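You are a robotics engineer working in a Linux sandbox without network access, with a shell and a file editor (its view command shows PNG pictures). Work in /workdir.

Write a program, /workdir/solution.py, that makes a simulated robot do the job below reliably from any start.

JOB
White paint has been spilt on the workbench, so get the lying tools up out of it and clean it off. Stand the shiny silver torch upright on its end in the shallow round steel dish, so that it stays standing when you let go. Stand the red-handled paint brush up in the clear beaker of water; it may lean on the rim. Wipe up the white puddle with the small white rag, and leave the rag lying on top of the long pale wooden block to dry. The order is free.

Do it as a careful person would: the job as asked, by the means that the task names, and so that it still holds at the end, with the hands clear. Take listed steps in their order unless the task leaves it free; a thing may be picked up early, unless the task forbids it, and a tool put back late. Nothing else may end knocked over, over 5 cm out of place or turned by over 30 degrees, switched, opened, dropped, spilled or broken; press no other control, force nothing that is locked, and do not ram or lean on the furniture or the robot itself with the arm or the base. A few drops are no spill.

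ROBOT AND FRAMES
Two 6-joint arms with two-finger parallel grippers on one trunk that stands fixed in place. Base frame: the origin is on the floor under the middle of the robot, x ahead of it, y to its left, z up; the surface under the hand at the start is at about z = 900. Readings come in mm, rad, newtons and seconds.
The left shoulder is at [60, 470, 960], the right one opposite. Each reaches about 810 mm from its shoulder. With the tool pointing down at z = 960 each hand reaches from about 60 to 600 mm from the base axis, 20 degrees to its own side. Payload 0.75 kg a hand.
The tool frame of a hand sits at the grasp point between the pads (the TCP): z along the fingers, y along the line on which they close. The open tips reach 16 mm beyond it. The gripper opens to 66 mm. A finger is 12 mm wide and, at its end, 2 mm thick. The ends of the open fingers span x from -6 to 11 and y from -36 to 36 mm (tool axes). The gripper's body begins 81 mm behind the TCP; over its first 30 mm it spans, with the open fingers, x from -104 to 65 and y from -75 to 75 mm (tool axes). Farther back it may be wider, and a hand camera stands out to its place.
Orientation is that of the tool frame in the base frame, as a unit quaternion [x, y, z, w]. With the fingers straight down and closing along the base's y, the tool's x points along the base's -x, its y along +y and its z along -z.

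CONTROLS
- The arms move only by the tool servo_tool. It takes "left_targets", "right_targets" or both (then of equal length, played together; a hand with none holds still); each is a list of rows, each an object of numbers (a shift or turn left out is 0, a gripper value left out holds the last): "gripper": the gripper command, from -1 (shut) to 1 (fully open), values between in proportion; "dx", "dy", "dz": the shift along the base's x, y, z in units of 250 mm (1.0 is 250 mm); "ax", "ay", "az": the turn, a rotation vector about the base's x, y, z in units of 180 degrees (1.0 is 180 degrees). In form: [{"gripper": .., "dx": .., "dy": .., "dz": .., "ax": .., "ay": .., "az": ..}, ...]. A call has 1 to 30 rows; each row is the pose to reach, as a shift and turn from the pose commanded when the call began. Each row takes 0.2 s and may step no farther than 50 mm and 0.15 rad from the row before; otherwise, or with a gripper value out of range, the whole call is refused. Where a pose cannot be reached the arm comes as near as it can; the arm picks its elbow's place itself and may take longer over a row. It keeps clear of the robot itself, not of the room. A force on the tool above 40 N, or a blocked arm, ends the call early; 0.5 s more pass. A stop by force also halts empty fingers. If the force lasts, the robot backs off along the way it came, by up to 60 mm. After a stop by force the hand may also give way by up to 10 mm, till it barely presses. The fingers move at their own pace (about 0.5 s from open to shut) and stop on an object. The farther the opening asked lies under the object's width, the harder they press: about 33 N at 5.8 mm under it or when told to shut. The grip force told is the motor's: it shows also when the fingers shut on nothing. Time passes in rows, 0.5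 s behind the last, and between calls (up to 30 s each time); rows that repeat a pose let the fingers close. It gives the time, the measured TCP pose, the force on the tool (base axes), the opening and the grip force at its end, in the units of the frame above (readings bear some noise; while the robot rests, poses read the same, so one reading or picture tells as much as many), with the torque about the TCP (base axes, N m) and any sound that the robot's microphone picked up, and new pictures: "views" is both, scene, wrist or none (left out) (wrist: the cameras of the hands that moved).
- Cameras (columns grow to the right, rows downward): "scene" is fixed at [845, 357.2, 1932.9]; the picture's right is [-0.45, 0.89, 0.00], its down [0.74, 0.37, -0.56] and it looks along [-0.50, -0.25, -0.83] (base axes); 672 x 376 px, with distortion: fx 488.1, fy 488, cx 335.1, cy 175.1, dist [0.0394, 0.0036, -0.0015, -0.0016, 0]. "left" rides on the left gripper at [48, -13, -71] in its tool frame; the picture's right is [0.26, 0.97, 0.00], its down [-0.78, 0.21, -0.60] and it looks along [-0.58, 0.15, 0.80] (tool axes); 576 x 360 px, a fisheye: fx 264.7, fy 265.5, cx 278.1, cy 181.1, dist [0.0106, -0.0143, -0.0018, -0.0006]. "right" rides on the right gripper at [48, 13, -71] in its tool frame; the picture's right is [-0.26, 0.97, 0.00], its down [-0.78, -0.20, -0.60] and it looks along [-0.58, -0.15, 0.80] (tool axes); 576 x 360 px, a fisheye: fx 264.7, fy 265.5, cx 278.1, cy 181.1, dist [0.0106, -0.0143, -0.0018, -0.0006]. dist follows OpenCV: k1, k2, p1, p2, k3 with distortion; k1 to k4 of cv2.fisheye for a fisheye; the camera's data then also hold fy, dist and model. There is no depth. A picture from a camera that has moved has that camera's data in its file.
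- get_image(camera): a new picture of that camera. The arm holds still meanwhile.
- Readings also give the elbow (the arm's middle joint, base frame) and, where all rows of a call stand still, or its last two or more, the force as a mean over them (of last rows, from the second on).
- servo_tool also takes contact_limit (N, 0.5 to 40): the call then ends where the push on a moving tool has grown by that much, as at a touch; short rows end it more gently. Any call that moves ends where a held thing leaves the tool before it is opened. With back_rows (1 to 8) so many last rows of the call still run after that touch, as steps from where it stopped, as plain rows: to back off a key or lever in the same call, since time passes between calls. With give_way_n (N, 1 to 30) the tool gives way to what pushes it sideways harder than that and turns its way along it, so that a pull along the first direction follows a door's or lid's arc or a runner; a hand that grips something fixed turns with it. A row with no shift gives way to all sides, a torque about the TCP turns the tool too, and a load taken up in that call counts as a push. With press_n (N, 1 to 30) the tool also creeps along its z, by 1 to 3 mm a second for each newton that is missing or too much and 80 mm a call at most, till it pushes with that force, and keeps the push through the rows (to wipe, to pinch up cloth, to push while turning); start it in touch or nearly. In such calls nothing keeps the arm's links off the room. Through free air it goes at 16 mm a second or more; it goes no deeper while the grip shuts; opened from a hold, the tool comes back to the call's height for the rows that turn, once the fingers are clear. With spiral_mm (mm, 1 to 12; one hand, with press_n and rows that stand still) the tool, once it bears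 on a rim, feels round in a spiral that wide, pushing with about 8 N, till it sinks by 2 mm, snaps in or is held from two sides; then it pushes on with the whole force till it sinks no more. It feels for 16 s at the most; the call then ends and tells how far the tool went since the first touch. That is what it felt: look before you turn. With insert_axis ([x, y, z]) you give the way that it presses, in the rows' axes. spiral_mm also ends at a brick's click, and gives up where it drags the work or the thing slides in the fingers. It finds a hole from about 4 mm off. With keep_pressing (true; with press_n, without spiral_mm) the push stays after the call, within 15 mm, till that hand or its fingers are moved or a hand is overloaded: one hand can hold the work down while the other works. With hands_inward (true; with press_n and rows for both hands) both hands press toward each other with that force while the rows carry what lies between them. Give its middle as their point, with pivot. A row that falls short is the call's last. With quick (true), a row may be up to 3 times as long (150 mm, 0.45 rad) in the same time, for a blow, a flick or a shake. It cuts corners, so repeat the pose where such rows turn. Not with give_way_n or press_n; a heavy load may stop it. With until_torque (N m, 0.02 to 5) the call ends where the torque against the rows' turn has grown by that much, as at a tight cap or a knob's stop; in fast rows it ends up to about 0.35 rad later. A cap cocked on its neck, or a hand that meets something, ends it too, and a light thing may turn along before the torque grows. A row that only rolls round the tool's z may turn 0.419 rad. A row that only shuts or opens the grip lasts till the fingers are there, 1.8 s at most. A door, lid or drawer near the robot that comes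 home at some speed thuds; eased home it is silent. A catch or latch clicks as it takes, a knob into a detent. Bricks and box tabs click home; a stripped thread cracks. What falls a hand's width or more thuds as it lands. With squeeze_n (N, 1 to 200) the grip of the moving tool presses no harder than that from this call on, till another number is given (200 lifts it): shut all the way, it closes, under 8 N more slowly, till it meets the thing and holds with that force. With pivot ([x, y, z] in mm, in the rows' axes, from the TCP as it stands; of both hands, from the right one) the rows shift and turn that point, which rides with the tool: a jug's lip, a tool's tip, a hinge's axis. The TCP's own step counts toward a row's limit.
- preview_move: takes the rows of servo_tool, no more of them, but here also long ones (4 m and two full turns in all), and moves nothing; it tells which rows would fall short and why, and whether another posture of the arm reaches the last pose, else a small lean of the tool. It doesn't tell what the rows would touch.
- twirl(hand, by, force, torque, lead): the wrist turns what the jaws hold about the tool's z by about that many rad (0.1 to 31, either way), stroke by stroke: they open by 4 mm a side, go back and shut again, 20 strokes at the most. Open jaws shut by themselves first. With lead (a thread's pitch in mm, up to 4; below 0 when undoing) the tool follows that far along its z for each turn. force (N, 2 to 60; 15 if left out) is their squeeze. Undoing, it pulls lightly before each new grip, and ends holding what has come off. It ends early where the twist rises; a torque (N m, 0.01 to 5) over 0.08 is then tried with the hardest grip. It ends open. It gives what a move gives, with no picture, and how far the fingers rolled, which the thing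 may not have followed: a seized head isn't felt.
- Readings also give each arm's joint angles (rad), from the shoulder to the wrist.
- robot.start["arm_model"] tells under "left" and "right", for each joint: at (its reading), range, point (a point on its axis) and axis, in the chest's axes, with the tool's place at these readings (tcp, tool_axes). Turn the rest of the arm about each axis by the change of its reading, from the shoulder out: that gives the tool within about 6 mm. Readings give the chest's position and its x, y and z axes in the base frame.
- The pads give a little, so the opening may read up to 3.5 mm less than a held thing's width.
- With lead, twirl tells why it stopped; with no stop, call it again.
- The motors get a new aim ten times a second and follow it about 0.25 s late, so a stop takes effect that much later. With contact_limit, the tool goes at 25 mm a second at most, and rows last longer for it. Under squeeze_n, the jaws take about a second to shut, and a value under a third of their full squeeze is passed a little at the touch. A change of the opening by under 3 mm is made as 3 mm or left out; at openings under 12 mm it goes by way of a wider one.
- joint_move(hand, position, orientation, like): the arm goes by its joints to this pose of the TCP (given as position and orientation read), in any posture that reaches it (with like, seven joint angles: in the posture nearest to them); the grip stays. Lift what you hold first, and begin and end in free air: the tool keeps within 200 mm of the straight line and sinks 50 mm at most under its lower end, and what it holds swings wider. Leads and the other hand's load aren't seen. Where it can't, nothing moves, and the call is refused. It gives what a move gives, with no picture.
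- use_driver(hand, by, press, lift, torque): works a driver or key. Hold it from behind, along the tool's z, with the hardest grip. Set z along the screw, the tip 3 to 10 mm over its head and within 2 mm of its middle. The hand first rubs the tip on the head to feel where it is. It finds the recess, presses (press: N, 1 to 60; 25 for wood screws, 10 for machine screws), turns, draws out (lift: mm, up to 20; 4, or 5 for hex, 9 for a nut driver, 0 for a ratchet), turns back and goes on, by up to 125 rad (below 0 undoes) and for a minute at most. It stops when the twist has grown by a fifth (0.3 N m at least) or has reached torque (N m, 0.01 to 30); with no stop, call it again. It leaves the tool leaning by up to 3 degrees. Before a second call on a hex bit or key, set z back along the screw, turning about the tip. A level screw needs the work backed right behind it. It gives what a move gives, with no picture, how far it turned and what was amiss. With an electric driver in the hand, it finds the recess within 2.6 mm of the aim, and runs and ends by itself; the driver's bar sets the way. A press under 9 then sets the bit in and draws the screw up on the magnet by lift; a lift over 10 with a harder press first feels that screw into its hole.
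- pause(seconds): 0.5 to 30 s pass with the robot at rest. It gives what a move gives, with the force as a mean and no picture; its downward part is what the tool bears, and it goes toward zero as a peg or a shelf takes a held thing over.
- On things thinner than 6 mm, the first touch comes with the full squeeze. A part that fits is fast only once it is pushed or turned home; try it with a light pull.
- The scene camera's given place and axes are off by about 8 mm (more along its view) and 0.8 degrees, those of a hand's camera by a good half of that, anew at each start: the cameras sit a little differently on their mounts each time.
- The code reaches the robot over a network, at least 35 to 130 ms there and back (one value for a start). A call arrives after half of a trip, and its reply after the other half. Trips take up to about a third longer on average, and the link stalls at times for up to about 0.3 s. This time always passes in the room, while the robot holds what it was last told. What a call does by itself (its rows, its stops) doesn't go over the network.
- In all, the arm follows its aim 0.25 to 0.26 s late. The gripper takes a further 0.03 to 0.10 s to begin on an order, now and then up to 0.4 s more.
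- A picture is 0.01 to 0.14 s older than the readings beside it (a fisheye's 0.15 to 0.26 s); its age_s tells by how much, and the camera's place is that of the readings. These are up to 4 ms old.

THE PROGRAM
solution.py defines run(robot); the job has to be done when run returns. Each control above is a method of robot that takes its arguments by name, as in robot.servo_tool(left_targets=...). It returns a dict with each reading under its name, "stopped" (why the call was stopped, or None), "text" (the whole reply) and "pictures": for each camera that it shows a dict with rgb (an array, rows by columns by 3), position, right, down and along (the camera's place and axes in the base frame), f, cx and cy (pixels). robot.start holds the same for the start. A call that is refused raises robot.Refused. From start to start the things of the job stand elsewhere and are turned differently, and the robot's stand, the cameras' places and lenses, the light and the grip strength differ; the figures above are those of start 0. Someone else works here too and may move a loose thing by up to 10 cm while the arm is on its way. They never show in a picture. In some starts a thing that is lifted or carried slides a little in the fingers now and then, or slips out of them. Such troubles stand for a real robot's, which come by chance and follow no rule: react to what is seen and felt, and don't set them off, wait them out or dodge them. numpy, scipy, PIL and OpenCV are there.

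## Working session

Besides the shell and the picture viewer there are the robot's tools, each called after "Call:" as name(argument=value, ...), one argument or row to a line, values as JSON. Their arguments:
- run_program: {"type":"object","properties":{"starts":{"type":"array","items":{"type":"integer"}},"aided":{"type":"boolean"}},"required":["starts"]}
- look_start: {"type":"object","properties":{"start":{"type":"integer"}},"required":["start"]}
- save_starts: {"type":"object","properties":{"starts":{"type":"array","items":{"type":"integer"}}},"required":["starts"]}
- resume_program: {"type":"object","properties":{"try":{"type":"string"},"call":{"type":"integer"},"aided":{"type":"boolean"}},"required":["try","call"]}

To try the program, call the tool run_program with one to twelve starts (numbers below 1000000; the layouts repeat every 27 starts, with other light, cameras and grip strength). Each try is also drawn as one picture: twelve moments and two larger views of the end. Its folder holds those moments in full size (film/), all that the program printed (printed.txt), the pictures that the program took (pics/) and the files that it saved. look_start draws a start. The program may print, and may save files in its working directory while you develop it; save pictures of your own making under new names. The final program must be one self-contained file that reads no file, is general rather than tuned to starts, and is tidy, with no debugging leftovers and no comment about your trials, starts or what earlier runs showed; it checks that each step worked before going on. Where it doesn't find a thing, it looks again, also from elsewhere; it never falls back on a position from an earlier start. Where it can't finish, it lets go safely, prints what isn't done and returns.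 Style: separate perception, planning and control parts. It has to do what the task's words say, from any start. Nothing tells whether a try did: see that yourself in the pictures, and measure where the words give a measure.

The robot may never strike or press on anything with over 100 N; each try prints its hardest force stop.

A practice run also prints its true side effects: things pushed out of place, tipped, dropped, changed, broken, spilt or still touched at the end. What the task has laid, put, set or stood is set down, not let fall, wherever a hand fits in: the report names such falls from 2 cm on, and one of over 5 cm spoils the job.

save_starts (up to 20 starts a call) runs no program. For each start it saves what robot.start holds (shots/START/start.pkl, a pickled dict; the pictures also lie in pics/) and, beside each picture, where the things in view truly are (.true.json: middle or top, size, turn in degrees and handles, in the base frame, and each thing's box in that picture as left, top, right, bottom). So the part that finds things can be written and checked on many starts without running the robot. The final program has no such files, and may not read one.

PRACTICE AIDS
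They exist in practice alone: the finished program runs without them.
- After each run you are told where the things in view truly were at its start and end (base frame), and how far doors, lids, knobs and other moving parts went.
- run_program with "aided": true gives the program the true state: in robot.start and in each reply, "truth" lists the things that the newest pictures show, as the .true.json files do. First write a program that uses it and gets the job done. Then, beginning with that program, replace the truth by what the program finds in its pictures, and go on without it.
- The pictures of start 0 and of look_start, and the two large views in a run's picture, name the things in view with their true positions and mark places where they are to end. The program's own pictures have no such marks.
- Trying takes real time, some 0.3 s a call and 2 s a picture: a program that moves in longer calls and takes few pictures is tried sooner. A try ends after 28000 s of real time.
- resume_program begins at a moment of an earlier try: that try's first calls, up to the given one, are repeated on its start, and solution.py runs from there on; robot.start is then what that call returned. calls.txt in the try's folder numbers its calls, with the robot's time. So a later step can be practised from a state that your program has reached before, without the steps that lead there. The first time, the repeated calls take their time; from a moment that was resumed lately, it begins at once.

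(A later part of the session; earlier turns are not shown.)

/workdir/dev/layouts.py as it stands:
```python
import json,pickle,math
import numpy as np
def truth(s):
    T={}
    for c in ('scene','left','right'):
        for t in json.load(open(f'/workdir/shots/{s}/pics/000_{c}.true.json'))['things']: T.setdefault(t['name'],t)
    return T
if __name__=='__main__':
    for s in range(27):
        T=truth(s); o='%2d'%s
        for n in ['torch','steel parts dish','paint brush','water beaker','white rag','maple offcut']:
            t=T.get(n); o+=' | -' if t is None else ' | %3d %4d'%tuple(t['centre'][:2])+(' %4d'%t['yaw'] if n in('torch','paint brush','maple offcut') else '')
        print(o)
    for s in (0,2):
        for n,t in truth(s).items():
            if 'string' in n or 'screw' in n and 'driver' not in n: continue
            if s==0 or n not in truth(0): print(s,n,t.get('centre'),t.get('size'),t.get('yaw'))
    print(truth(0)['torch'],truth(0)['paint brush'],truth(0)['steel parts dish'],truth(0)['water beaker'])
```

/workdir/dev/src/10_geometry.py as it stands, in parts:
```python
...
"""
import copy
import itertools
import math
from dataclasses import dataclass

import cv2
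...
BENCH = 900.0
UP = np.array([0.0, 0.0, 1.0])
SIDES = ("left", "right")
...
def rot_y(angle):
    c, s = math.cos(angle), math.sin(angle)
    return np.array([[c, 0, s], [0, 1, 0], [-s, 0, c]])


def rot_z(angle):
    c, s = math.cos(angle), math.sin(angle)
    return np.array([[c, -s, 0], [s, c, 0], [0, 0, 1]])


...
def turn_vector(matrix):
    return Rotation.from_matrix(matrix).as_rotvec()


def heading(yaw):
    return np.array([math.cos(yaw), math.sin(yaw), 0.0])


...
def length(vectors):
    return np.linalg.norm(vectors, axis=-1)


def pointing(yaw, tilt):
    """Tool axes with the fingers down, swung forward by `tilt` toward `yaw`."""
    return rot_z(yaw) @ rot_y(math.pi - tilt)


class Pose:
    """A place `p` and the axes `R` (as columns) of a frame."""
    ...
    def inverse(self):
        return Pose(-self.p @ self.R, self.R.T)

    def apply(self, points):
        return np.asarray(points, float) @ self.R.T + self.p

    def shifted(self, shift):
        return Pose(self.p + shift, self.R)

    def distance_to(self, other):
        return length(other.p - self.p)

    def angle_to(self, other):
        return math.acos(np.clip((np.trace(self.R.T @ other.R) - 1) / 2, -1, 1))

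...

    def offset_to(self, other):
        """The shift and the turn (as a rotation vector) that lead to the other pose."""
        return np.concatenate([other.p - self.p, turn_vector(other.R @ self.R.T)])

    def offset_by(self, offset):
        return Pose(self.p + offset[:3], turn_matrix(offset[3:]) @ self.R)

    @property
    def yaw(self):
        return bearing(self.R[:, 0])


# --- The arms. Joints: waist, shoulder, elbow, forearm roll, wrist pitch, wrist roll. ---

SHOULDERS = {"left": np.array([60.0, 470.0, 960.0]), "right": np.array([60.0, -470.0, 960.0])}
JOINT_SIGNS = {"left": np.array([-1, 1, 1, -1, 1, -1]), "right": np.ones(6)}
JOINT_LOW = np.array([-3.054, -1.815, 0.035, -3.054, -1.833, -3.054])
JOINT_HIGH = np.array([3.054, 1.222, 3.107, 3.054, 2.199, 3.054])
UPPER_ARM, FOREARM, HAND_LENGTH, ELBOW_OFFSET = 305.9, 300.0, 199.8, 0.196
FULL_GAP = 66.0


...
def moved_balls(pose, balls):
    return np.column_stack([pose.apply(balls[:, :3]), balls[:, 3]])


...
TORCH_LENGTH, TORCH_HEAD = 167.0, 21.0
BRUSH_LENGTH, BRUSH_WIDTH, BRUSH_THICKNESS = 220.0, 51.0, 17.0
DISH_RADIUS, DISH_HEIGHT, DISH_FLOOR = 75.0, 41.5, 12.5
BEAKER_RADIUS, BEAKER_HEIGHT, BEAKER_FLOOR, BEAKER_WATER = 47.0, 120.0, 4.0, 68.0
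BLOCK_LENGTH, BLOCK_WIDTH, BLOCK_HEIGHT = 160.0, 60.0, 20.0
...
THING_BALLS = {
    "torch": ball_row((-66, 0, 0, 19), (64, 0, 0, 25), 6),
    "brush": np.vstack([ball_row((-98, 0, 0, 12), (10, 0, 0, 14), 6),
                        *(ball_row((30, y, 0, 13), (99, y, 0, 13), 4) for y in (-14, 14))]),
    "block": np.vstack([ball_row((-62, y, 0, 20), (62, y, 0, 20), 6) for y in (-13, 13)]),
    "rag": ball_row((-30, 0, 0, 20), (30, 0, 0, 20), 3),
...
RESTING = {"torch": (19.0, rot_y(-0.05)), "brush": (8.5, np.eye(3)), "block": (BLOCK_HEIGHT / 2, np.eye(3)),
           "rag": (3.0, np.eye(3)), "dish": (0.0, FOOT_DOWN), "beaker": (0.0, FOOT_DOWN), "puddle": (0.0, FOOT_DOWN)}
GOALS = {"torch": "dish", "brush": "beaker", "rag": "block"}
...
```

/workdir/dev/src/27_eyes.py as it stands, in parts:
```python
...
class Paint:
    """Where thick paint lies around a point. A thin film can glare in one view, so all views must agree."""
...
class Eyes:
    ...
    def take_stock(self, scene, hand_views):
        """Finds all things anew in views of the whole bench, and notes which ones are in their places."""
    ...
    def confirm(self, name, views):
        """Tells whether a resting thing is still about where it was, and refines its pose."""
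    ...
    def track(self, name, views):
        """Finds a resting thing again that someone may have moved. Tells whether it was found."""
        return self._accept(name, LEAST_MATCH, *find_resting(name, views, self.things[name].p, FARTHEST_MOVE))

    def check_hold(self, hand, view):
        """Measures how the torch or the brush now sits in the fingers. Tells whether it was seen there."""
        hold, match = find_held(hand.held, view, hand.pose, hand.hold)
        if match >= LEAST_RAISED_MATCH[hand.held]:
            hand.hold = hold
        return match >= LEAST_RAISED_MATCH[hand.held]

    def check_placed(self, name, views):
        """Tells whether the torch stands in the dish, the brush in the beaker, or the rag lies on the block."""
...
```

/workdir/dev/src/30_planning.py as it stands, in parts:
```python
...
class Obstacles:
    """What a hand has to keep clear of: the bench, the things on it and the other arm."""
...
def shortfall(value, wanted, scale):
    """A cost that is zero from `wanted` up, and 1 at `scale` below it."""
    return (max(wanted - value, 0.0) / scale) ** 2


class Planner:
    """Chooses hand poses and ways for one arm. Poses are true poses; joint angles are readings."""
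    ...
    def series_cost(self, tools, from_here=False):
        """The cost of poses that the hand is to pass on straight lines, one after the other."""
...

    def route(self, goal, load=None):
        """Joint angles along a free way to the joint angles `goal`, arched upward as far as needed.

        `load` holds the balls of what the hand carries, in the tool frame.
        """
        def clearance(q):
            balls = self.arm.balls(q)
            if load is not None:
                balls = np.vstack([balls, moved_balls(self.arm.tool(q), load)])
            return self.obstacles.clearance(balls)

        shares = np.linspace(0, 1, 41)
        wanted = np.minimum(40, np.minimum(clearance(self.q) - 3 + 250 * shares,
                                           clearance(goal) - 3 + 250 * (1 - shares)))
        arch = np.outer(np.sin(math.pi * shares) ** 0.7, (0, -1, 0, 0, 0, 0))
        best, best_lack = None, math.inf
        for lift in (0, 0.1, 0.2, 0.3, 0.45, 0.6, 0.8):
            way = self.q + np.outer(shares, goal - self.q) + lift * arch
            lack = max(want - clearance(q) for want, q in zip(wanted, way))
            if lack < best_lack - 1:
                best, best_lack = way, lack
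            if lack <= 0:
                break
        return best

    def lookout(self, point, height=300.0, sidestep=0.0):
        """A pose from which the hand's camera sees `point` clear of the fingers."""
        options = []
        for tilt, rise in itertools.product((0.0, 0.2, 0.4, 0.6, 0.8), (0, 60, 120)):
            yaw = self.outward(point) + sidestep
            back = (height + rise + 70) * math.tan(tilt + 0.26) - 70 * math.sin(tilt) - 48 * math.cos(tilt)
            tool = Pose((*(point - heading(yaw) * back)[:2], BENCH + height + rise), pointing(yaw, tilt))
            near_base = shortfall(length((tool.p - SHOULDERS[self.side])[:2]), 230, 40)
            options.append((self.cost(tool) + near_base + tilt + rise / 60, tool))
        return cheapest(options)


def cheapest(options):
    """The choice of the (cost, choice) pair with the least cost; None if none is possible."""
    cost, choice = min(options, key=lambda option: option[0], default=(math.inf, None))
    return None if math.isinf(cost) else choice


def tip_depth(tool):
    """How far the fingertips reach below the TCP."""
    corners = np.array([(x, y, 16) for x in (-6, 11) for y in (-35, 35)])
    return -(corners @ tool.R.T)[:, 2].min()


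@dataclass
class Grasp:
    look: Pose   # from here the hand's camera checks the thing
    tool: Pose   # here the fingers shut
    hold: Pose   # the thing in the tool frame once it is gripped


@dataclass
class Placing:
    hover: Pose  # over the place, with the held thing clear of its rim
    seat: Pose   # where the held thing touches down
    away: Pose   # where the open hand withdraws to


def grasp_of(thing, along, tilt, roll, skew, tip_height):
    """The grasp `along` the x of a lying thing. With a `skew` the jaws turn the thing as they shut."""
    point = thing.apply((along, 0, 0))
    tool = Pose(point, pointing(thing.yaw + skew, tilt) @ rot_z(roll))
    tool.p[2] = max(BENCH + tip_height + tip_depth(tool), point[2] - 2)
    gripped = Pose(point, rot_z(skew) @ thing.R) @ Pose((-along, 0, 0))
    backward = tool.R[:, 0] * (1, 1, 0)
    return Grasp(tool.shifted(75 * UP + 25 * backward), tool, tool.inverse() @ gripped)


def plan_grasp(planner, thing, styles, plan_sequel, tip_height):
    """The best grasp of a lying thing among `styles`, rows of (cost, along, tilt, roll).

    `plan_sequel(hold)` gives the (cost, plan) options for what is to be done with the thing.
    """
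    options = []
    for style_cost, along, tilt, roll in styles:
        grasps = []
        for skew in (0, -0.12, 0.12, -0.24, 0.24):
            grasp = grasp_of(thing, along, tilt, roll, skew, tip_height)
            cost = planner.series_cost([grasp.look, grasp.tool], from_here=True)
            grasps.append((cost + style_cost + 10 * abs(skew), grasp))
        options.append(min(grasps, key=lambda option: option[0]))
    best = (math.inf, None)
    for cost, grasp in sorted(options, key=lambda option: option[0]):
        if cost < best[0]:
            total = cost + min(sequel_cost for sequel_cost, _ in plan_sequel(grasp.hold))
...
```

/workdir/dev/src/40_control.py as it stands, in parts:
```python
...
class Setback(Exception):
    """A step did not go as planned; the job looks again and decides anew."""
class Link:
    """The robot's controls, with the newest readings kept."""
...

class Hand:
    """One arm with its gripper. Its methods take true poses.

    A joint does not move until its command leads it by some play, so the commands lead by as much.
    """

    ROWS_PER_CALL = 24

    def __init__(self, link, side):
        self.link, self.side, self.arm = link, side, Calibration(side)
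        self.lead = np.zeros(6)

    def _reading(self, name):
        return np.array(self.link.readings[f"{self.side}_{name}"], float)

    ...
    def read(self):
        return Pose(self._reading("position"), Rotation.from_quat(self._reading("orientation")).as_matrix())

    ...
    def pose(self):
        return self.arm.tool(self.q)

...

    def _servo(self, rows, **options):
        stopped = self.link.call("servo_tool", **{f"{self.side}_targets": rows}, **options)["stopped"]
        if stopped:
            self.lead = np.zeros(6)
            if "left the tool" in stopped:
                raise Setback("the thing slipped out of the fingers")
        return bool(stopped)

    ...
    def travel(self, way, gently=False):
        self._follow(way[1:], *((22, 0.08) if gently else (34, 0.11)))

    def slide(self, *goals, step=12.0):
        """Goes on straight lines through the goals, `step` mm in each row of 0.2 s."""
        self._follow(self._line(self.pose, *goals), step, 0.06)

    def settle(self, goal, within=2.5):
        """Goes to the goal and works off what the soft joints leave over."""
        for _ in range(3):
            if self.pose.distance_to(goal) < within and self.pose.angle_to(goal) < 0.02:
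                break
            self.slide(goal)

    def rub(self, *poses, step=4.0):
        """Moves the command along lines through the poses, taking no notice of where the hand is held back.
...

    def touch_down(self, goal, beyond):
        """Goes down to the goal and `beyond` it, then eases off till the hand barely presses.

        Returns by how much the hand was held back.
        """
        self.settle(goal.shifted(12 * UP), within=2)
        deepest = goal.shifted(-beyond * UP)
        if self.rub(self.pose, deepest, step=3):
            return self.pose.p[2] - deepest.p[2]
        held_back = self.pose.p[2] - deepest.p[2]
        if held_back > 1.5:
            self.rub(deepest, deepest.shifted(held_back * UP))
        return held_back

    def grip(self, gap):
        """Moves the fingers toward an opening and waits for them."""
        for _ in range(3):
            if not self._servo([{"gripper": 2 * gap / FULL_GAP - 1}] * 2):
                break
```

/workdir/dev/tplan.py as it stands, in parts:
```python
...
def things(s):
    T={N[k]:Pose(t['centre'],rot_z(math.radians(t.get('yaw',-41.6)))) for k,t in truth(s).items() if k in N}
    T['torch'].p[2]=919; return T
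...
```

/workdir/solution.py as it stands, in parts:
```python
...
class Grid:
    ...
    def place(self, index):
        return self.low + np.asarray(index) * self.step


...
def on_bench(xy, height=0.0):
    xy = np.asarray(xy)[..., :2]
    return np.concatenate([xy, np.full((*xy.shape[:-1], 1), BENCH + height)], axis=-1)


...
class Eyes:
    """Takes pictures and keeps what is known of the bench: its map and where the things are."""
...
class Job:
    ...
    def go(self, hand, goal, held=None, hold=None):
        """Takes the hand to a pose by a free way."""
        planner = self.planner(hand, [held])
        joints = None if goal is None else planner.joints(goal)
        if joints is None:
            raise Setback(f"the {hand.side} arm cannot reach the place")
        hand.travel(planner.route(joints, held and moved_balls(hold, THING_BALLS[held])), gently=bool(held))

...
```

```bash
cd /workdir && python - <<'E'
p='dev/src/30_planning.py'; s=open(p).read()
# lookout
old=s[s.index('    def lookout('):s.index('def cheapest(')]
new='''    def lookout(self, point, height=300.0, sidestep=0.0):
        """A pose from which the hand's camera sees `point` clear of the fingers."""
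        options = []
        for tilt, rise, swerve in itertools.product((0.0, 0.2, 0.4, 0.6, 0.8), (0, 60, 120), (0, -0.3, 0.3)):
            yaw = self.outward(point) + sidestep + swerve
            back = (height + rise + 70) * math.tan(tilt + 0.26) - 70 * math.sin(tilt) - 48 * math.cos(tilt)
            tool = Pose((*(point - heading(yaw) * back)[:2], BENCH + height + rise), pointing(yaw, tilt))
            near_base = shortfall(length((tool.p - SHOULDERS[self.side])[:2]), 230, 40)
            options.append((self.cost(tool) + near_base + tilt + rise / 60 + 3 * abs(swerve), tool))
        return cheapest(options)


'''
s=s.replace(old,new)
old=s[s.index('@dataclass\nclass Grasp'):]
new='''@dataclass
class Grasp:
    thing: Pose  # where the thing lies
    tool: Pose   # where the fingers shut
    hold: Pose   # the thing in the tool frame once it is gripped

    @property
    def look(self):
        """From here the hand's camera sees the whole thing."""
        return self.tool.shifted(75 * UP + self.tool.R[:, 0] * (25, 25, 0))

    @property
    def near(self):
        return self.tool.shifted(42 * UP)

    def following(self, thing):
        """The same grasp of the thing at a new pose."""
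        return Grasp(thing, thing @ self.thing.inverse() @ self.tool, self.hold)


@dataclass
class Placing:
    thing: Pose  # where the held thing is to be let go
    hold: Pose
    rise: float  # the height from which it is lowered

    @property
    def seat(self):
        return self.thing @ self.hold.inverse()

    @property
    def hover(self):
        return self.seat.shifted(self.rise * UP)

    @property
    def poses(self):
        return [self.hover, self.seat, backed_out(self.seat)]


def backed_out(tool):
    """The pose at which open fingers are clear of what stood between them."""
    return tool.shifted(-70 * tool.R[:, 2] + 10 * UP)


def grasp_of(thing, along, tilt, skew, floor):
    """The grasp `along` the x of a lying thing, with the fingertips no lower than `floor`.

    With a `skew` the jaws turn the thing as they shut.
    """
    point = thing.apply((along, 0, 0))
    tool = Pose(point, pointing(thing.yaw + skew, tilt))
    tool.p[2] = max(floor + tip_depth(tool), point[2] - 2)
    gripped = Pose(point, rot_z(skew) @ thing.R) @ Pose((-along, 0, 0))
    return Grasp(thing, tool, tool.inverse() @ gripped)


def grasp_options(name, thing):
    """Groups of (cost, grasp); the grasps of a group give nearly the same hold.

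    The foot of a long thing lies on the side that the hand's camera looks to.
    """
    floor = thing.p[2] - RESTING[name][0] + 2 * (name == "torch")
    if name == "torch":
        styles = [(abs(along + 23) / 8 + 3 * abs(tilt - 0.3), thing, along, tilt)
                  for along in (-23, -33, -43) for tilt in np.arange(-0.1, 0.55, 0.1)]
    elif name == "brush":
        styles = [(abs(along + 58) / 10 + 3 * abs(tilt - 0.15), thing, along, tilt)
                  for along in (-58, -72) for tilt in np.arange(-0.35, 0.5, 0.1)]
    else:
        styles = [(abs(tilt - 0.4), thing @ Pose((0, 0, 0), rot_z(flip)), 0, tilt)
                  for flip in (0, math.pi) for tilt in np.arange(0.1, 0.95, 0.1)]
    return [[(cost + 10 * abs(skew), replace(grasp_of(pose, along, tilt, skew, floor), thing=thing))
             for skew in (0, -0.12, 0.12, -0.24, 0.24)] for cost, pose, along, tilt in styles]


def plan_grasp(planner, name, thing, sequels):
    """The cost, the best grasp of a lying thing, and the best of `sequels(planner, hold)` to follow it."""
    options = [min(((cost + planner.series_cost([grasp.look, grasp.tool], from_here=True), grasp)
                    for cost, grasp in group), key=cost_of) for group in grasp_options(name, thing)]
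    best = (math.inf, None, None)
    for cost, grasp in sorted(options, key=cost_of):
        if cost < best[0]:
            sequel_cost, sequel = min(sequels(planner, grasp.hold), key=cost_of)
            best = min(best, (cost + sequel_cost, grasp, sequel), key=cost_of)
    return best


def standing_options(name, vessel, planner, hold):
    """Ways to stand the torch upright in its dish, or the brush in its beaker with a lean away from the hand."""
    if name == "torch":
        floor, half_length, lean, shift, rise = DISH_FLOOR, TORCH_LENGTH / 2, 0.0, 0.0, DISH_HEIGHT + 18
    else:
        floor, half_length, lean, shift, rise = BEAKER_FLOOR + 4, BRUSH_LENGTH / 2, 0.2, 10.0, BEAKER_HEIGHT + 20
    options = []
    for yaw in planner.outward(vessel.p) + np.radians(np.arange(-70, 71, 10)):
        axes = rot_z(yaw + math.pi) @ rot_y(math.pi / 2 - lean)
        foot = on_bench(vessel.p, floor) - shift * heading(yaw)
        placing = Placing(Pose(foot - half_length * axes[:, 0], axes), hold, rise)
        options.append((planner.series_cost(placing.poses, from_here=True), placing))
    return options


def flat_pose(hold, point, yaw):
    """The tool pose in which a held rag lies flat, with the fingertips on `point`."""
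    tool = Pose(point, rot_z(yaw) @ hold.R.T)
    return tool.shifted(tip_depth(tool) * UP - tool.R[:, 2] * (16, 16, 0))


def laying_options(block, planner, hold):
    """Ways to lay a held rag along the middle of the block."""
    options = []
    for flip, skew, pitch in itertools.product((0, math.pi), (0, -0.15, 0.15), (0, -0.2, 0.2, -0.4, 0.4)):
        seat = flat_pose(Pose(hold.p, rot_y(pitch) @ hold.R), on_bench(block.p, BLOCK_HEIGHT), block.yaw + flip + skew)
        placing = Placing(seat @ hold, hold, 70.0)
        options.append((planner.series_cost(placing.poses, from_here=True) + 8 * abs(skew) + 4 * abs(pitch), placing))
    return options


class Wiping:
    """The tool poses for wiping with a rag that lies along `yaw`; the strokes go across it."""

    def __init__(self, hold, puddle, yaw):
        self.hold, self.frame = hold, Pose(puddle, rot_z(yaw))
        self.poses = [self.at(self.frame.apply((along, across, 0))) for along in (-22, 22) for across in (-55, 55)]

    def at(self, point):
        return flat_pose(self.hold, point, self.frame.yaw)

    def sweep(self, paint):
        """Strokes over all of the paint: one through its middle, then one along either side."""
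        low, high = np.percentile(self.frame.inverse().apply(paint.points), (1, 99), axis=0)
        middle, side, ends = (low[0] + high[0]) / 2, 0.3 * (high[0] - low[0]), (low[1] - 18, high[1] + 18)
        rows = [(middle, ends), (middle + side, ends[::-1]), (middle - side, ends)]
        return [self.at(self.frame.apply((along, across, 0))) for along, way in rows for across in way]

    def dab(self, paint):
        """Short strokes on the thickest part of the paint, which do not spread it."""
        return [self.at(paint.deepest + self.frame.R[:, 1] * across) for across in (-9, 9, -9, 9, 0)]

    @property
    def aside(self):
        """Here the hand leaves the paint in sight."""
        return self.at(self.frame.p + 120 * UP).shifted(-110 * self.at(self.frame.p).R[:, 0] * (-1, -1, 0))


def wiping_options(puddle, planner, hold):
    """Headings in which a held rag can be drawn to and fro across the puddle."""
    options = []
    for offset in np.radians(np.arange(-60, 61, 15)):
        wiping = Wiping(hold, puddle.p, planner.outward(puddle.p) + offset)
        options.append((planner.series_cost(wiping.poses) + abs(offset), wiping))
    return options
'''
s=s.replace(old,new)
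s=s.replace('''def cheapest(options):
    """The choice of the (cost, choice) pair with the least cost; None if none is possible."""
    cost, choice = min(options, key=lambda option: option[0], default=(math.inf, None))
''','''def cost_of(option):
    return option[0]


def cheapest(options):
    """The choice of the (cost, choice) pair with the least cost; None if none is possible."""
    cost, choice = min(options, key=cost_of)
''')
s=s.replace(".shifted(-110 * self.at(self.frame.p).R[:, 0] * (-1, -1, 0))","").replace("self.at(self.frame.p + 120 * UP)","self.at(self.frame.apply((-110, 0, 130)))")
open(p,'w').write(s)
p='dev/src/10_geometry.py'; s=open(p).read()
s=s.replace("from dataclasses import dataclass\n","from dataclasses import dataclass, replace\nfrom functools import partial\n"); open(p,'w').write(s)

p='dev/src/40_control.py'; s=open(p).read()
s=s.replace('''        self.lead = np.zeros(6)

    def _reading''','''        self.lead = np.zeros(6)
        self.held = self.hold = None

    def _reading''')
s=s.replace('''    def _servo(''','''    @property
    def load(self):
        """Balls that enclose the held thing, in the tool frame."""
        return moved_balls(self.hold, THING_BALLS[self.held]) if self.held else np.zeros((0, 4))

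    def balls(self):
        return np.vstack([self.arm.balls(self.q), moved_balls(self.pose, self.load)])

    def grips(self, name):
        """Tells whether the fingers press on something as wide as this thing."""
        least, most = GRIPPED_WIDTHS[name]
        return least < self.gap < most and self.squeeze > 1.5

    def _servo(''')
s=s.replace('''class Hand:
''','''GRIPPED_WIDTHS = {"torch": (22, 33), "brush": (17, 34), "rag": (4, 20)}


class Hand:
''')
old=s[s.index('    def touch_down('):s.index('    def grip(self')]
new='''    def touch_down(self, goal, beyond, keep=0.0):
        """Goes down to the goal and `beyond` it, and on a little if nothing holds the hand back there.

        It then eases off till the command lies no more than `keep` under the hand. Tells whether it touched.
        """
        self.settle(goal.shifted(12 * UP), within=2)
        command = self.pose
        for depth in (beyond, beyond + 3, beyond + 6):
            before, command = command, goal.shifted(-depth * UP)
            if self.rub(before, command, step=3):
                return True
            held_back = self.pose.p[2] - command.p[2]
            if held_back > keep + 1.5:
                self.rub(command, command.shifted((held_back - keep) * UP))
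            if held_back > 2.5:
                return True
        return False

'''
s=s.replace(old,new)
s+='''
    def release(self, gap=FULL_GAP):
        self.held = self.hold = None
        self.grip(gap)
'''
open(p,'w').write(s)
p='dev/src/30_planning.py'; s=open(p).read()
old=s[s.index('    def route('):s.index('        shares = np.linspace(0, 1, 41)')]
new='''    def route(self, goal, load):
        """Joint angles along a free way to the joint angles `goal`, arched upward as far as needed.

        `load` holds the balls of what the hand carries, in the tool frame.
        """
        def clearance(q):
            return self.obstacles.clearance(np.vstack([self.arm.balls(q), moved_balls(self.arm.tool(q), load)]))

'''
s=s.replace(old,new); open(p,'w').write(s)
E
cat > dev/src/50_job.py <<'E'


# ======================================================================================
# The job
# ======================================================================================

PARKED = {side: Pose(SHOULDERS[side] + (220, 0, 240), pointing(0, 0)) for side in SIDES}
SURVEY_POINTS = {"left": ((450, 400), (470, 130)), "right": ((450, -380), (450, -110))}
# Surveys take turns at these viewpoints: how much farther out they look, and from how far aside.
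SURVEY_VARIANTS = ((0, 0.0), (70, 0.3), (-50, -0.3))
RAG_PINCH, RAG_RELEASE = 7.5, 42.0
TRIES_PER_CHORE = 5


class Job:
    """Does the chores one by one. After a setback it lets go, surveys the bench and tries again."""

    def __init__(self, robot):
        self.link = Link(robot)
        self.hands = {side: Hand(self.link, side) for side in SIDES}
        self.eyes = Eyes(self.link, self.hands)
        self.variants = itertools.cycle(SURVEY_VARIANTS)
        self.picked_from = None
        self.swept = self.wiped = False

    # --- Getting about ---

    def other(self, hand):
        return next(other for other in self.hands.values() if other is not hand)

    def planner(self, hand, without=None, keep_clear=()):
        balls = np.vstack([self.other(hand).balls(), *keep_clear])
        return Planner(hand.arm, hand.q, Obstacles(self.eyes.things, balls, (without, hand.held)))

    def go(self, hand, goal):
        """Takes the hand to a pose by a free way."""
        planner = self.planner(hand)
        joints = None if goal is None else planner.joints(goal)
        if joints is None:
            raise Setback(f"the {hand.side} arm cannot reach the place")
        hand.travel(planner.route(joints, hand.load), gently=bool(hand.held))

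    def park(self, *hands):
        for hand in hands or self.hands.values():
            if hand.pose.distance_to(PARKED[hand.side]) > 30 or hand.pose.angle_to(PARKED[hand.side]) > 0.3:
                self.go(hand, PARKED[hand.side])

    def watch(self, hand, point, height=300.0, sidestep=0.0, keep_clear=()):
        """Takes the hand's camera to where it sees the point, if there is room."""
        lookout = self.planner(hand, keep_clear=keep_clear).lookout(on_bench(point), height, sidestep)
        if lookout is not None:
            self.go(hand, lookout)

    # --- Looking ---

    def survey(self):
        outward, sidestep = next(self.variants)
        self.park()
        scene, = self.eyes.look("scene")
        views = []
        for side, hand in self.hands.items():
            for x, y in SURVEY_POINTS[side]:
                self.watch(hand, (x + outward, y), sidestep=sidestep * JOINT_SIGNS[side][0])
                views += self.eyes.look(side)
            self.park(hand)
        self.eyes.take_stock(scene, views)

    def place_of(self, name):
        if name not in self.eyes.things:
            raise Setback(f"the {name} was not found")
        return self.eyes.things[name]

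    def follow(self, name, views):
        """Brings the pose of a resting thing up to date."""
        if not (self.eyes.confirm(name, views) or self.eyes.track(name, views)):
            raise Setback(f"the {name} is no longer in sight")

    # --- Handling ---

    def fetch(self, name, goal, sequels):
        """Picks a thing up with the hand that can best go on with it, while the other one watches the goal."""
        plans = [(*plan_grasp(self.planner(hand, name), name, self.place_of(name), sequels), hand)
                 for hand in self.hands.values()]
        cost, grasp, sequel, hand = min(plans, key=cost_of)
        if math.isinf(cost):
            raise Setback(f"no hand can take the {name} to its place")
        needed = [hand.arm.balls(hand.arm.joints(pose)) + (0, 0, 0, 45) for pose in [grasp.tool, *sequel.poses]]
        self.watch(self.other(hand), goal.p, 260, keep_clear=needed)
        for _ in range(3):
            if self.pick(hand, name, grasp):
                return hand
            self.watch(hand, grasp.thing.p, 240)
            self.follow(name, self.eyes.look(hand.side, "scene"))
            cost, grasp, _ = plan_grasp(self.planner(hand, name), name, self.place_of(name), sequels)
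            if math.isinf(cost):
                break
        raise Setback(f"the {name} has moved")

    def pick(self, hand, name, grasp):
        """Grips a lying thing and lifts it. Returns False if, on the way, it is not seen where it was."""
        self.go(hand, grasp.look)
        for _ in range(3):
            arrived = hand.pose.distance_to(grasp.near) < 10
            if not self.eyes.confirm(name, self.eyes.look(hand.side)):
                return False
            grasp = grasp.following(self.place_of(name))
            if arrived:
                break
            hand.settle(grasp.near)
        if name == "torch":
            hand.settle(grasp.tool.shifted(14 * UP), within=2)
            hand.slide(grasp.tool, step=4)
        else:
            hand.touch_down(grasp.tool, 3, keep=3)
        hand.grip(RAG_PINCH if name == "rag" else 0)
        if not hand.grips(name):
            raise Setback(f"the fingers missed the {name}")
        self.picked_from = grasp.tool @ grasp.hold
        hand.held, hand.hold = name, grasp.hold if name == "rag" else hand.pose.inverse() @ self.picked_from
        hand.slide(hand.pose.shifted(12 * UP), step=4)
        hand.slide(hand.pose.shifted(60 * UP))
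        self.check_grip(hand)
        return True

    def check_grip(self, hand, view=None):
        if not hand.grips(hand.held):
            raise Setback(f"the {hand.held} is no longer in the fingers")
        if hand.held != "rag" and not self.eyes.check_hold(hand, view or self.eyes.look(hand.side)[0]):
            raise Setback(f"the {hand.held} does not sit well in the fingers")

    def hover(self, hand, options):
        """Brings the held thing over its goal, till a fresh look finds both where they are thought to be."""
        goal = GOALS[hand.held]
        for looks in range(6):
            placing = cheapest(options(self.place_of(goal), self.planner(hand), hand.hold))
            if placing is None:
                raise Setback(f"the {goal} is out of reach")
            distance, angle = hand.pose.distance_to(placing.hover), hand.pose.angle_to(placing.hover)
            if not looks or distance > 150 or angle > 0.5:
                self.go(hand, placing.hover)
            hand.settle(placing.hover)
            if looks and distance < 12 and angle < 0.1:
                return placing
            own, *others = self.eyes.look(hand.side, self.other(hand).side, "scene")
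            self.check_grip(hand, own)
            self.follow(goal, others + [own] * (hand.held == "rag"))
        raise Setback(f"the {hand.held} does not come to rest over the {goal}")

    def verify(self, hand, name):
        """Checks from near by, and if need be from above, that the thing is in its place."""
        goal = GOALS[name]
        self.eyes.check_placed(name, self.eyes.look(hand.side, self.other(hand).side))
        if name not in self.eyes.placed:
            hand.slide(hand.pose.shifted(80 * UP), step=20)
            self.watch(hand, self.place_of(goal).p, 330)
            views = self.eyes.look(hand.side, "scene")
            self.follow(goal, views)
            self.eyes.check_placed(name, views)
        if name not in self.eyes.placed:
            raise Setback(f"the {name} did not stay in its place")

    def let_go(self, hand):
        """Lays what the hand still holds back where it was picked up, and backs the open fingers out."""
        if hand.held and hand.grips(hand.held):
            seat = self.picked_from @ hand.hold.inverse()
            seat.p[2] = max(seat.p[2], BENCH + tip_depth(seat))
            if hand.pose.distance_to(seat) > 90:
                hand.slide(hand.pose.shifted((20 + BEAKER_HEIGHT * (hand.held == "brush")) * UP), step=8)
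            self.go(hand, seat.shifted(50 * UP))
            hand.touch_down(seat, 2)
        hand.release()
        if hand.pose.p[2] < BENCH + BRUSH_LENGTH:
            hand.slide(backed_out(hand.pose))

    # --- The chores ---

    def stand(self, name):
        """Stands the torch in the dish or the brush in the beaker."""
        options, goal = partial(standing_options, name), self.place_of(GOALS[name])
        hand = self.fetch(name, goal, partial(options, goal))
        if name == "brush":
            hand.slide(hand.pose.shifted(70 * UP), step=18)
        placing = self.hover(hand, options)
        for height in np.arange(placing.rise - 35, 0, -50):
            hand.slide(placing.seat.shifted(height * UP), step=8)
            self.check_grip(hand)
            placing = replace(placing, hold=hand.hold)
        if name == "torch":
            hand.touch_down(placing.seat, 3)
        else:
            hand.settle(placing.seat.shifted(14 * UP), within=2)
            hand.slide(placing.seat, step=3)
        hand.release()
        self.eyes.things[name] = placing.thing
        hand.slide(backed_out(hand.pose))
        self.verify(hand, name)

    def wipe(self, hand):
        """Sweeps the puddle, then dabs at what is left for as long as the rag takes more."""
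        puddle, cameras = self.place_of("puddle"), (self.other(hand).side, "scene")
        last_area = math.inf
        for _ in range(6):
            wiping = cheapest(wiping_options(puddle, self.planner(hand), hand.hold))
            if wiping is None:
                raise Setback("the puddle is out of reach")
            self.go(hand, wiping.aside)
            self.check_grip(hand)
            paint = Paint(self.eyes.look(*cameras), puddle.p)
            if paint.area < 30 or paint.area > last_area - 60:
                break
            last_area = paint.area
            self.stroke(hand, *((wiping.dab(paint), 0.6) if self.swept else (wiping.sweep(paint), 2.4)))
            self.swept = True
        self.wiped = self.swept

    def stroke(self, hand, poses, step):
        self.go(hand, poses[0].shifted(40 * UP))
        if not hand.touch_down(poses[0], 4, keep=2):
            raise Setback("the rag does not reach the bench")
        pressed = [pose.shifted((hand.pose.p[2] - poses[0].p[2] - 2) * UP) for pose in poses]
        hand.rub(*pressed, step=step)
        hand.slide(hand.pose.shifted(45 * UP))

    def clean(self):
        """Wipes the puddle up and lays the rag on the block."""
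        puddle = None if self.wiped else self.place_of("puddle")
        block = self.place_of("block")
        hand = self.fetch("rag", puddle or block, partial(wiping_options, puddle) if puddle else partial(laying_options, block))
        if not self.wiped:
            self.wipe(hand)
        placing = self.hover(hand, laying_options)
        hand.touch_down(placing.seat, 1)
        hand.slide(hand.pose.shifted(2 * UP), step=2)
        hand.release(RAG_RELEASE)
        hand.slide(hand.pose.shifted(75 * UP))
        hand.release()
        self.verify(hand, "rag")

    def open_chores(self):
        chores = {"the torch does not stand in the dish": ("torch" in self.eyes.placed, partial(self.stand, "torch")),
                  "the puddle is not wiped, or the rag not on the block": (self.wiped and "rag" in self.eyes.placed, self.clean),
                  "the brush does not stand in the beaker": ("brush" in self.eyes.placed, partial(self.stand, "brush"))}
        return {lack: chore for lack, (done, chore) in chores.items() if not done}

    def attempt(self, step, *arguments):
        try:
            step(*arguments)
        except Setback as setback:
            print(f"Setback: {setback}.")
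            return False
        return True

    def do(self):
        tries = collections.Counter()
        while True:
            self.attempt(self.survey)
            chores = {lack: chore for lack, chore in self.open_chores().items() if tries[lack] < TRIES_PER_CHORE}
            if not chores:
                break
            for lack in sorted(chores, key=lambda lack: tries[lack] // 2):
                tries[lack] += 1
                if not (self.attempt(chores[lack]) and self.attempt(self.park)):
                    for hand in self.hands.values():
                        self.attempt(self.let_go, hand)
                    break
        for lack in self.open_chores():
            print(f"Not done: {lack}.")


def run(robot):
    Job(robot).do()
E
sed -i 's/^import copy$/import collections\nimport copy/' dev/src/10_geometry.py
cat > dev/devtail.py <<'E'


# ---- development only ----
import pickle, traceback, time
np.set_printoptions(precision=1, suppress=True, linewidth=200)
NAMES = {'torch': 'torch', 'steel parts dish': 'dish', 'paint brush': 'brush', 'water beaker': 'beaker', 'white rag': 'rag', 'maple offcut': 'block'}
class DEV:
    lines = []; log = []; job = None; truth = {}
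    @staticmethod
    def take(reply):
        t = reply.get('truth')
        if isinstance(t, dict): t = t.get('things', [])
        for th in t or []:
            if th['name'] in NAMES: DEV.truth[NAMES[th['name']]] = th
    @staticmethod
    def note(text):
        DEV.lines.append('%d t%.0f %s' % (len(DEV.log), DEV.job.link.readings['clock'], text))
        DEV.log[-1][3].setdefault('notes', []).append(text)
    @staticmethod
    def state(hand, goal=None):
        o = ' %s' % hand.side[0]
        if goal is not None: o += ' err%s%s' % (hand.pose.p - goal.p, np.degrees(turn_vector(hand.pose.R @ goal.R.T)))
        return o + ' F%s g%.1f/%.1f' % (hand._reading('wrist_force').round().astype(int), hand.gap, hand.squeeze)
    @staticmethod
    def versus(name, P):
        th = DEV.truth.get(name); o = ' at%s y%.0f t%.0f' % (P.p.round().astype(int), math.degrees(P.yaw), math.degrees(math.asin(np.clip(-P.R[2, 0], -1, 1))))
        return o if th is None else o + ' d%s ty%s tt%s' % ((P.p - th['centre']).round().astype(int), th.get('yaw'), th.get('tilt'))
def wrap(owner, name, after):
    old = owner[name] if isinstance(owner, dict) else getattr(owner, name)
    def new(*a, **k):
        r = old(*a, **k); after(r, *a, **k); return r
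    owner.__setitem__(name, new) if isinstance(owner, dict) else setattr(owner, name, new)
def logged_call(r, self, control, **k):
    DEV.log.append((control, k, r, {})); DEV.take(r)
    if r.get('stopped') and 'as much as was asked' not in r['stopped']: DEV.note('STOP ' + r['stopped'][:110])
    if 'sound' in r and r['sound']: DEV.note('SOUND %s' % str(r['sound'])[:80])
wrap(Link, 'call', logged_call)
def logged_view(v, self, camera):
    DEV.log[-1][3].update(pose=(v.pose.p, v.pose.R), inliers=getattr(v, 'inliers', None), unknowns={s: h.arm.unknowns for s, h in self.hands.items()},
                          holds={s: (h.held, h.hold.p, h.hold.R) for s, h in self.hands.items() if h.held}, things={n: (P.p, P.R) for n, P in self.things.items()})
    if hasattr(v, 'offset') and (v.inliers < 45 or np.abs(v.offset[:3]).max() > 5): DEV.note('reg %s %s%s n%d' % (camera, v.offset[:3].round().astype(int), np.degrees(v.offset[3:]), v.inliers))
wrap(Eyes, '_view', logged_view)
def logged_init(r, self, robot): DEV.job = self; DEV.log.append(('start', {}, robot.start, {})); DEV.take(robot.start)
wrap(Job, '__init__', logged_init)
wrap(globals(), 'find_resting', lambda r, name, views, centre=None, reach=None, lift=0: DEV.note('rest %s r%s l%.0f m%.2f%s' % (name, reach, lift, r[1], DEV.versus(name, r[0]))))
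wrap(globals(), 'find_standing', lambda r, name, views, vessel: DEV.note('stand %s m%.2f%s' % (name, r[1], DEV.versus(name, r[0]))))
wrap(globals(), 'find_held', lambda r, name, view, tool, hold: DEV.note('held %s m%.2f ch%s%s%s' % (name, r[1], r[0].p - hold.p, np.degrees(hold.offset_to(r[0])[3:]), DEV.versus(name, tool @ r[0]))))
wrap(globals(), 'plan_grasp', lambda r, planner, name, thing, sequels: r[1] is not None and DEV.note('plan %s %s cost%.1f along%.0f tilt%.2f' % (name, planner.side, r[0], r[1].hold.inverse().p[0], math.asin(r[1].hold.R[2, 0]))))
wrap(Hand, 'touch_down', lambda r, self, goal, *a, **k: DEV.note('touch %s%s' % (r, DEV.state(self, goal))))
wrap(Hand, 'grip', lambda r, self, gap: DEV.note('grip %s z%.1f%s' % (gap, self.pose.p[2] - tip_depth(self.pose), DEV.state(self))))
wrap(Paint, '__init__', lambda r, self, views, centre: DEV.note('paint %.0f at%s%s' % (self.area, self.deepest[:2], DEV.state(DEV.job.hands['left']))))
def print(*a):
    __import__('builtins').print(*a); DEV.note('PRINT ' + ' '.join(map(str, a)))
_run = run
def run(robot):
    t0 = time.process_time()
    try: _run(robot)
    except Exception: print(traceback.format_exc())
    finally:
        DEV.note('END cpu %.0f' % (time.process_time() - t0))
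        pickle.dump(DEV.log, open('log.pkl', 'wb')); open('notes.txt', 'w').write('\n'.join(DEV.lines) + '\n')
E
cat > dev/build.sh <<'E'
#!/bin/bash
# build.sh final | dev [extra.py]
cd /workdir
if [ "$1" = final ]; then cat dev/src/*.py > solution.py; else cat dev/src/*.py dev/devtail.py $2 > solution.py; fi
python -c "import ast;ast.parse(open('solution.py').read())"; python -m pyflakes solution.py 2>/dev/null
E
dev/build.sh dev; python -c "
import solution" ; python dev/layouts.py | head -27
```

```text
 0 | 336   98  -74 | 525   92 | 343 -238  171 | 453 -102 | 495  241 | 374  509  -11
 1 | 395  132  108 | 609   85 | 381 -341   66 | 473 -156 | 545  241 | 384  408    1
 2 | 314  272   82 | 495   85 | 362 -384  130 | 456  -91 | 495  241 | 302  467  -59
 3 | 392  215   65 | 619   94 | 406 -328  -57 | 481  -70 | 545  241 | 351  403   54
 4 | 360  228  -86 | 587  100 | 410 -408   89 | 519  -62 | 545  241 | 437  415   54
 5 | 419  308  -39 | 624  102 | 467 -388  144 | 528  -65 | 595  241 | 465  504  -88
 6 | 350  219  -61 | 583   84 | 507 -318    3 | 487 -168 | 545  241 | 367  425 -133
 7 | 306  202  -73 | 537   92 | 468 -320  -72 | 450  -85 | 495  241 | 385  381   -7
 8 | 395  229  153 | 610   93 | 405 -251 -149 | 495  -81 | 545  241 | 396  426 -136
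 9 | 378  138   56 | 540   80 | 402 -330  144 | 480 -158 | 545  241 | 369  304  163
10 | 343  169 -160 | 490   30 | 420 -308  -71 | 452 -110 | 495  191 | 368  436  156
11 | 402  181  118 | 670   91 | 415 -264  -56 | 536  -94 | 595  241 | 505  466   92
12 | 364  115   91 | 540   80 | 533 -339  115 | 495  -79 | 545  241 | 353  505   70
13 | 377  313    2 | 541  110 | 545 -342 -120 | 488  -65 | 545  241 | 355  492   80
14 | 389  179   39 | 636   98 | 382 -374   11 | 505 -151 | 545  241 | 448  488   77
15 | 298  217 -123 | 552   38 | 391 -228    3 | 444 -113 | 495  191 | 389  425  124
16 | 434  257  127 | 634   44 | 526 -329  -75 | 536 -124 | 595  191 | 490  446   93
17 | 424  138   16 | 646   87 | 444 -400   87 | 547  -80 | 595  241 | 464  431   50
18 | 455  114  -89 | 598   99 | 428 -389  176 | 512 -140 | 545  241 | 390  522  -20
19 | 369   57  -88 | 490   30 | 421 -292   62 | 460 -120 | 495  191 | 321  304  -76
20 | 373  124   65 | 584   85 | 471 -291 -159 | 510 -140 | 545  241 | 461  395  174
21 | 358  144  -80 | 531   43 | 341 -449  165 | 429 -139 | 495  191 | 315  432   56
22 | 390  165  -79 | 574   86 | 565 -319   15 | 546  -74 | 595  241 | 415  471 -143
23 | 319  249  155 | 577   94 | 335 -325   -2 | 460  -70 | 495  241 | 362  436  -26
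24 | 338  192  160 | 568  112 | 445 -305   72 | 438  -54 | 495  241 | 397  492 -119
25 | 386  137 -104 | 540   80 | 409 -293  108 | 518  -88 | 545  241 | 323  502   90
26 | 354  159  107 | 556   53 | 460 -375 -152 | 388 -209 | 495  191 | 392  454   87
```

Call:
run_program(
  starts=[0],
  aided=true,
)

```text
start 0: the program ran to its end; ended at 726 s after 449 calls; force stops 0; side effects: none; picture: runs/024_start0/film.png
truly, at the start (base frame, mm): torch middle [336.0, 98.0, 922.0], turned -74.0 degrees; steel parts dish middle [525.0, 92.0, 921.0], turned -100.0 degrees; paint brush middle [343.0, -238.0, 908.0], turned 171.0 degrees; water beaker middle [453.0, -102.0, 960.0], turned 68.0 degrees; white rag middle [495.0, 241.0, 903.0], its own corners [[442.0, 257.0, 903.0], [514.0, 193.0, 903.0], [547.0, 223.0, 903.0], [475.0, 287.0, 903.0]], 100% lying open; maple offcut middle [374.0, 509.0, 910.0], turned -11.0 degrees; sanding block middle [528.0, -539.0, 910.0], turned -42.0 degrees; inner neck holder bar middle [159.0, -807.0, 1020.0], turned to -0.0 degrees (shut 0.0, open 110.0); guitar neck middle [104.0, -771.0, 992.0], turned -21.0 degrees; black meter plug middle [597.0, -670.0, 967.0], turned -86.0 degrees; neck screw middle [496.0, -748.0, 920.0], turned -111.0 degrees; red meter plug middle [606.0, -688.0, 967.0], turned -86.0 degrees; high E guitar string middle [224.0, -824.0, 944.0]; B guitar string middle [200.0, -821.0, 941.0]; G guitar string middle [182.0, -815.0, 933.0]; neck screw middle [516.0, -741.0, 903.0], turned -110.0 degrees
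truly, at the end (base frame, mm): torch middle [523.0, 88.0, 996.0], turned 18.0 degrees; steel parts dish middle [525.0, 92.0, 921.0], turned -100.0 degrees; paint brush middle [479.0, -101.0, 1002.0], turned -178.0 degrees; water beaker middle [453.0, -102.0, 960.0], turned 68.0 degrees; white rag middle [497.0, 237.0, 905.0], its own corners [[451.0, 248.0, 903.0], [513.0, 200.0, 903.0], [538.0, 225.0, 903.0], [482.0, 274.0, 903.0]], 71% lying open; maple offcut middle [366.0, 510.0, 910.0], turned -10.0 degrees; old bridge plate middle [468.0, 499.0, 906.0], turned -98.0 degrees; sanding block middle [528.0, -539.0, 910.0], turned -42.0 degrees; inner neck holder bar middle [159.0, -807.0, 1020.0], turned to -0.0 degrees (shut 0.0, open 110.0); guitar neck middle [104.0, -771.0, 992.0], turned -21.0 degrees; dull control plate middle [590.0, 480.0, 901.0], turned -95.0 degrees; black meter plug middle [597.0, -670.0, 967.0], turned -86.0 degrees; high E guitar string middle [224.0, -824.0, 944.0]; B guitar string middle [200.0, -821.0, 941.0]; G guitar string middle [182.0, -815.0, 933.0]
truly, parts that move: inner neck holder bar turns from 0 (shut) to 110 (open) degrees: -0 at the start, -0 to -0 on the way, -0 at the end; cleaner start key slides from 0 (shut) to 2 (open) mm: -0 at the start, -0 to -0 on the way, -0 at the end; cleaner lid turns from 0 (shut) to 105 (open) degrees: -0 at the start, -0 to -0 on the way, -0 at the end; buffing wheel turns from 0 (shut) to 360 (open) degrees: 0 at the start, 0 to 0 on the way, 0 at the end; kitchen scale tare button slides from 0 (shut) to 2 (open) mm: -0 at the start, -0 to -0 on the way, -0 at the end; buffer power key slides from 0 (shut) to 2 (open) mm: -0 at the start, -0 to -0 on the way, -0 at the end; outer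 neck holder bar turns from 0 (shut) to 110 (open) degrees: 0.6 at the start, 0.6 to 0.6 on the way, 0.6 at the end; multimeter dial turns from 0 (shut) to 180 (open) degrees: 0 at the start, 0 to 0 on the way, 0 at the end
Setback: the block is no longer in sight.
Setback: the fingers missed the rag.
Setback: the fingers missed the rag.
Setback: the brush was not found.
Setback: the fingers missed the rag.
Setback: the brush was not found.
Setback: the brush was not found.
Setback: the fingers missed the rag.
Setback: the brush was not found.
Not done: the puddle is not wiped, or the rag not on the block.
Not done: the brush does not stand in the beaker.
```

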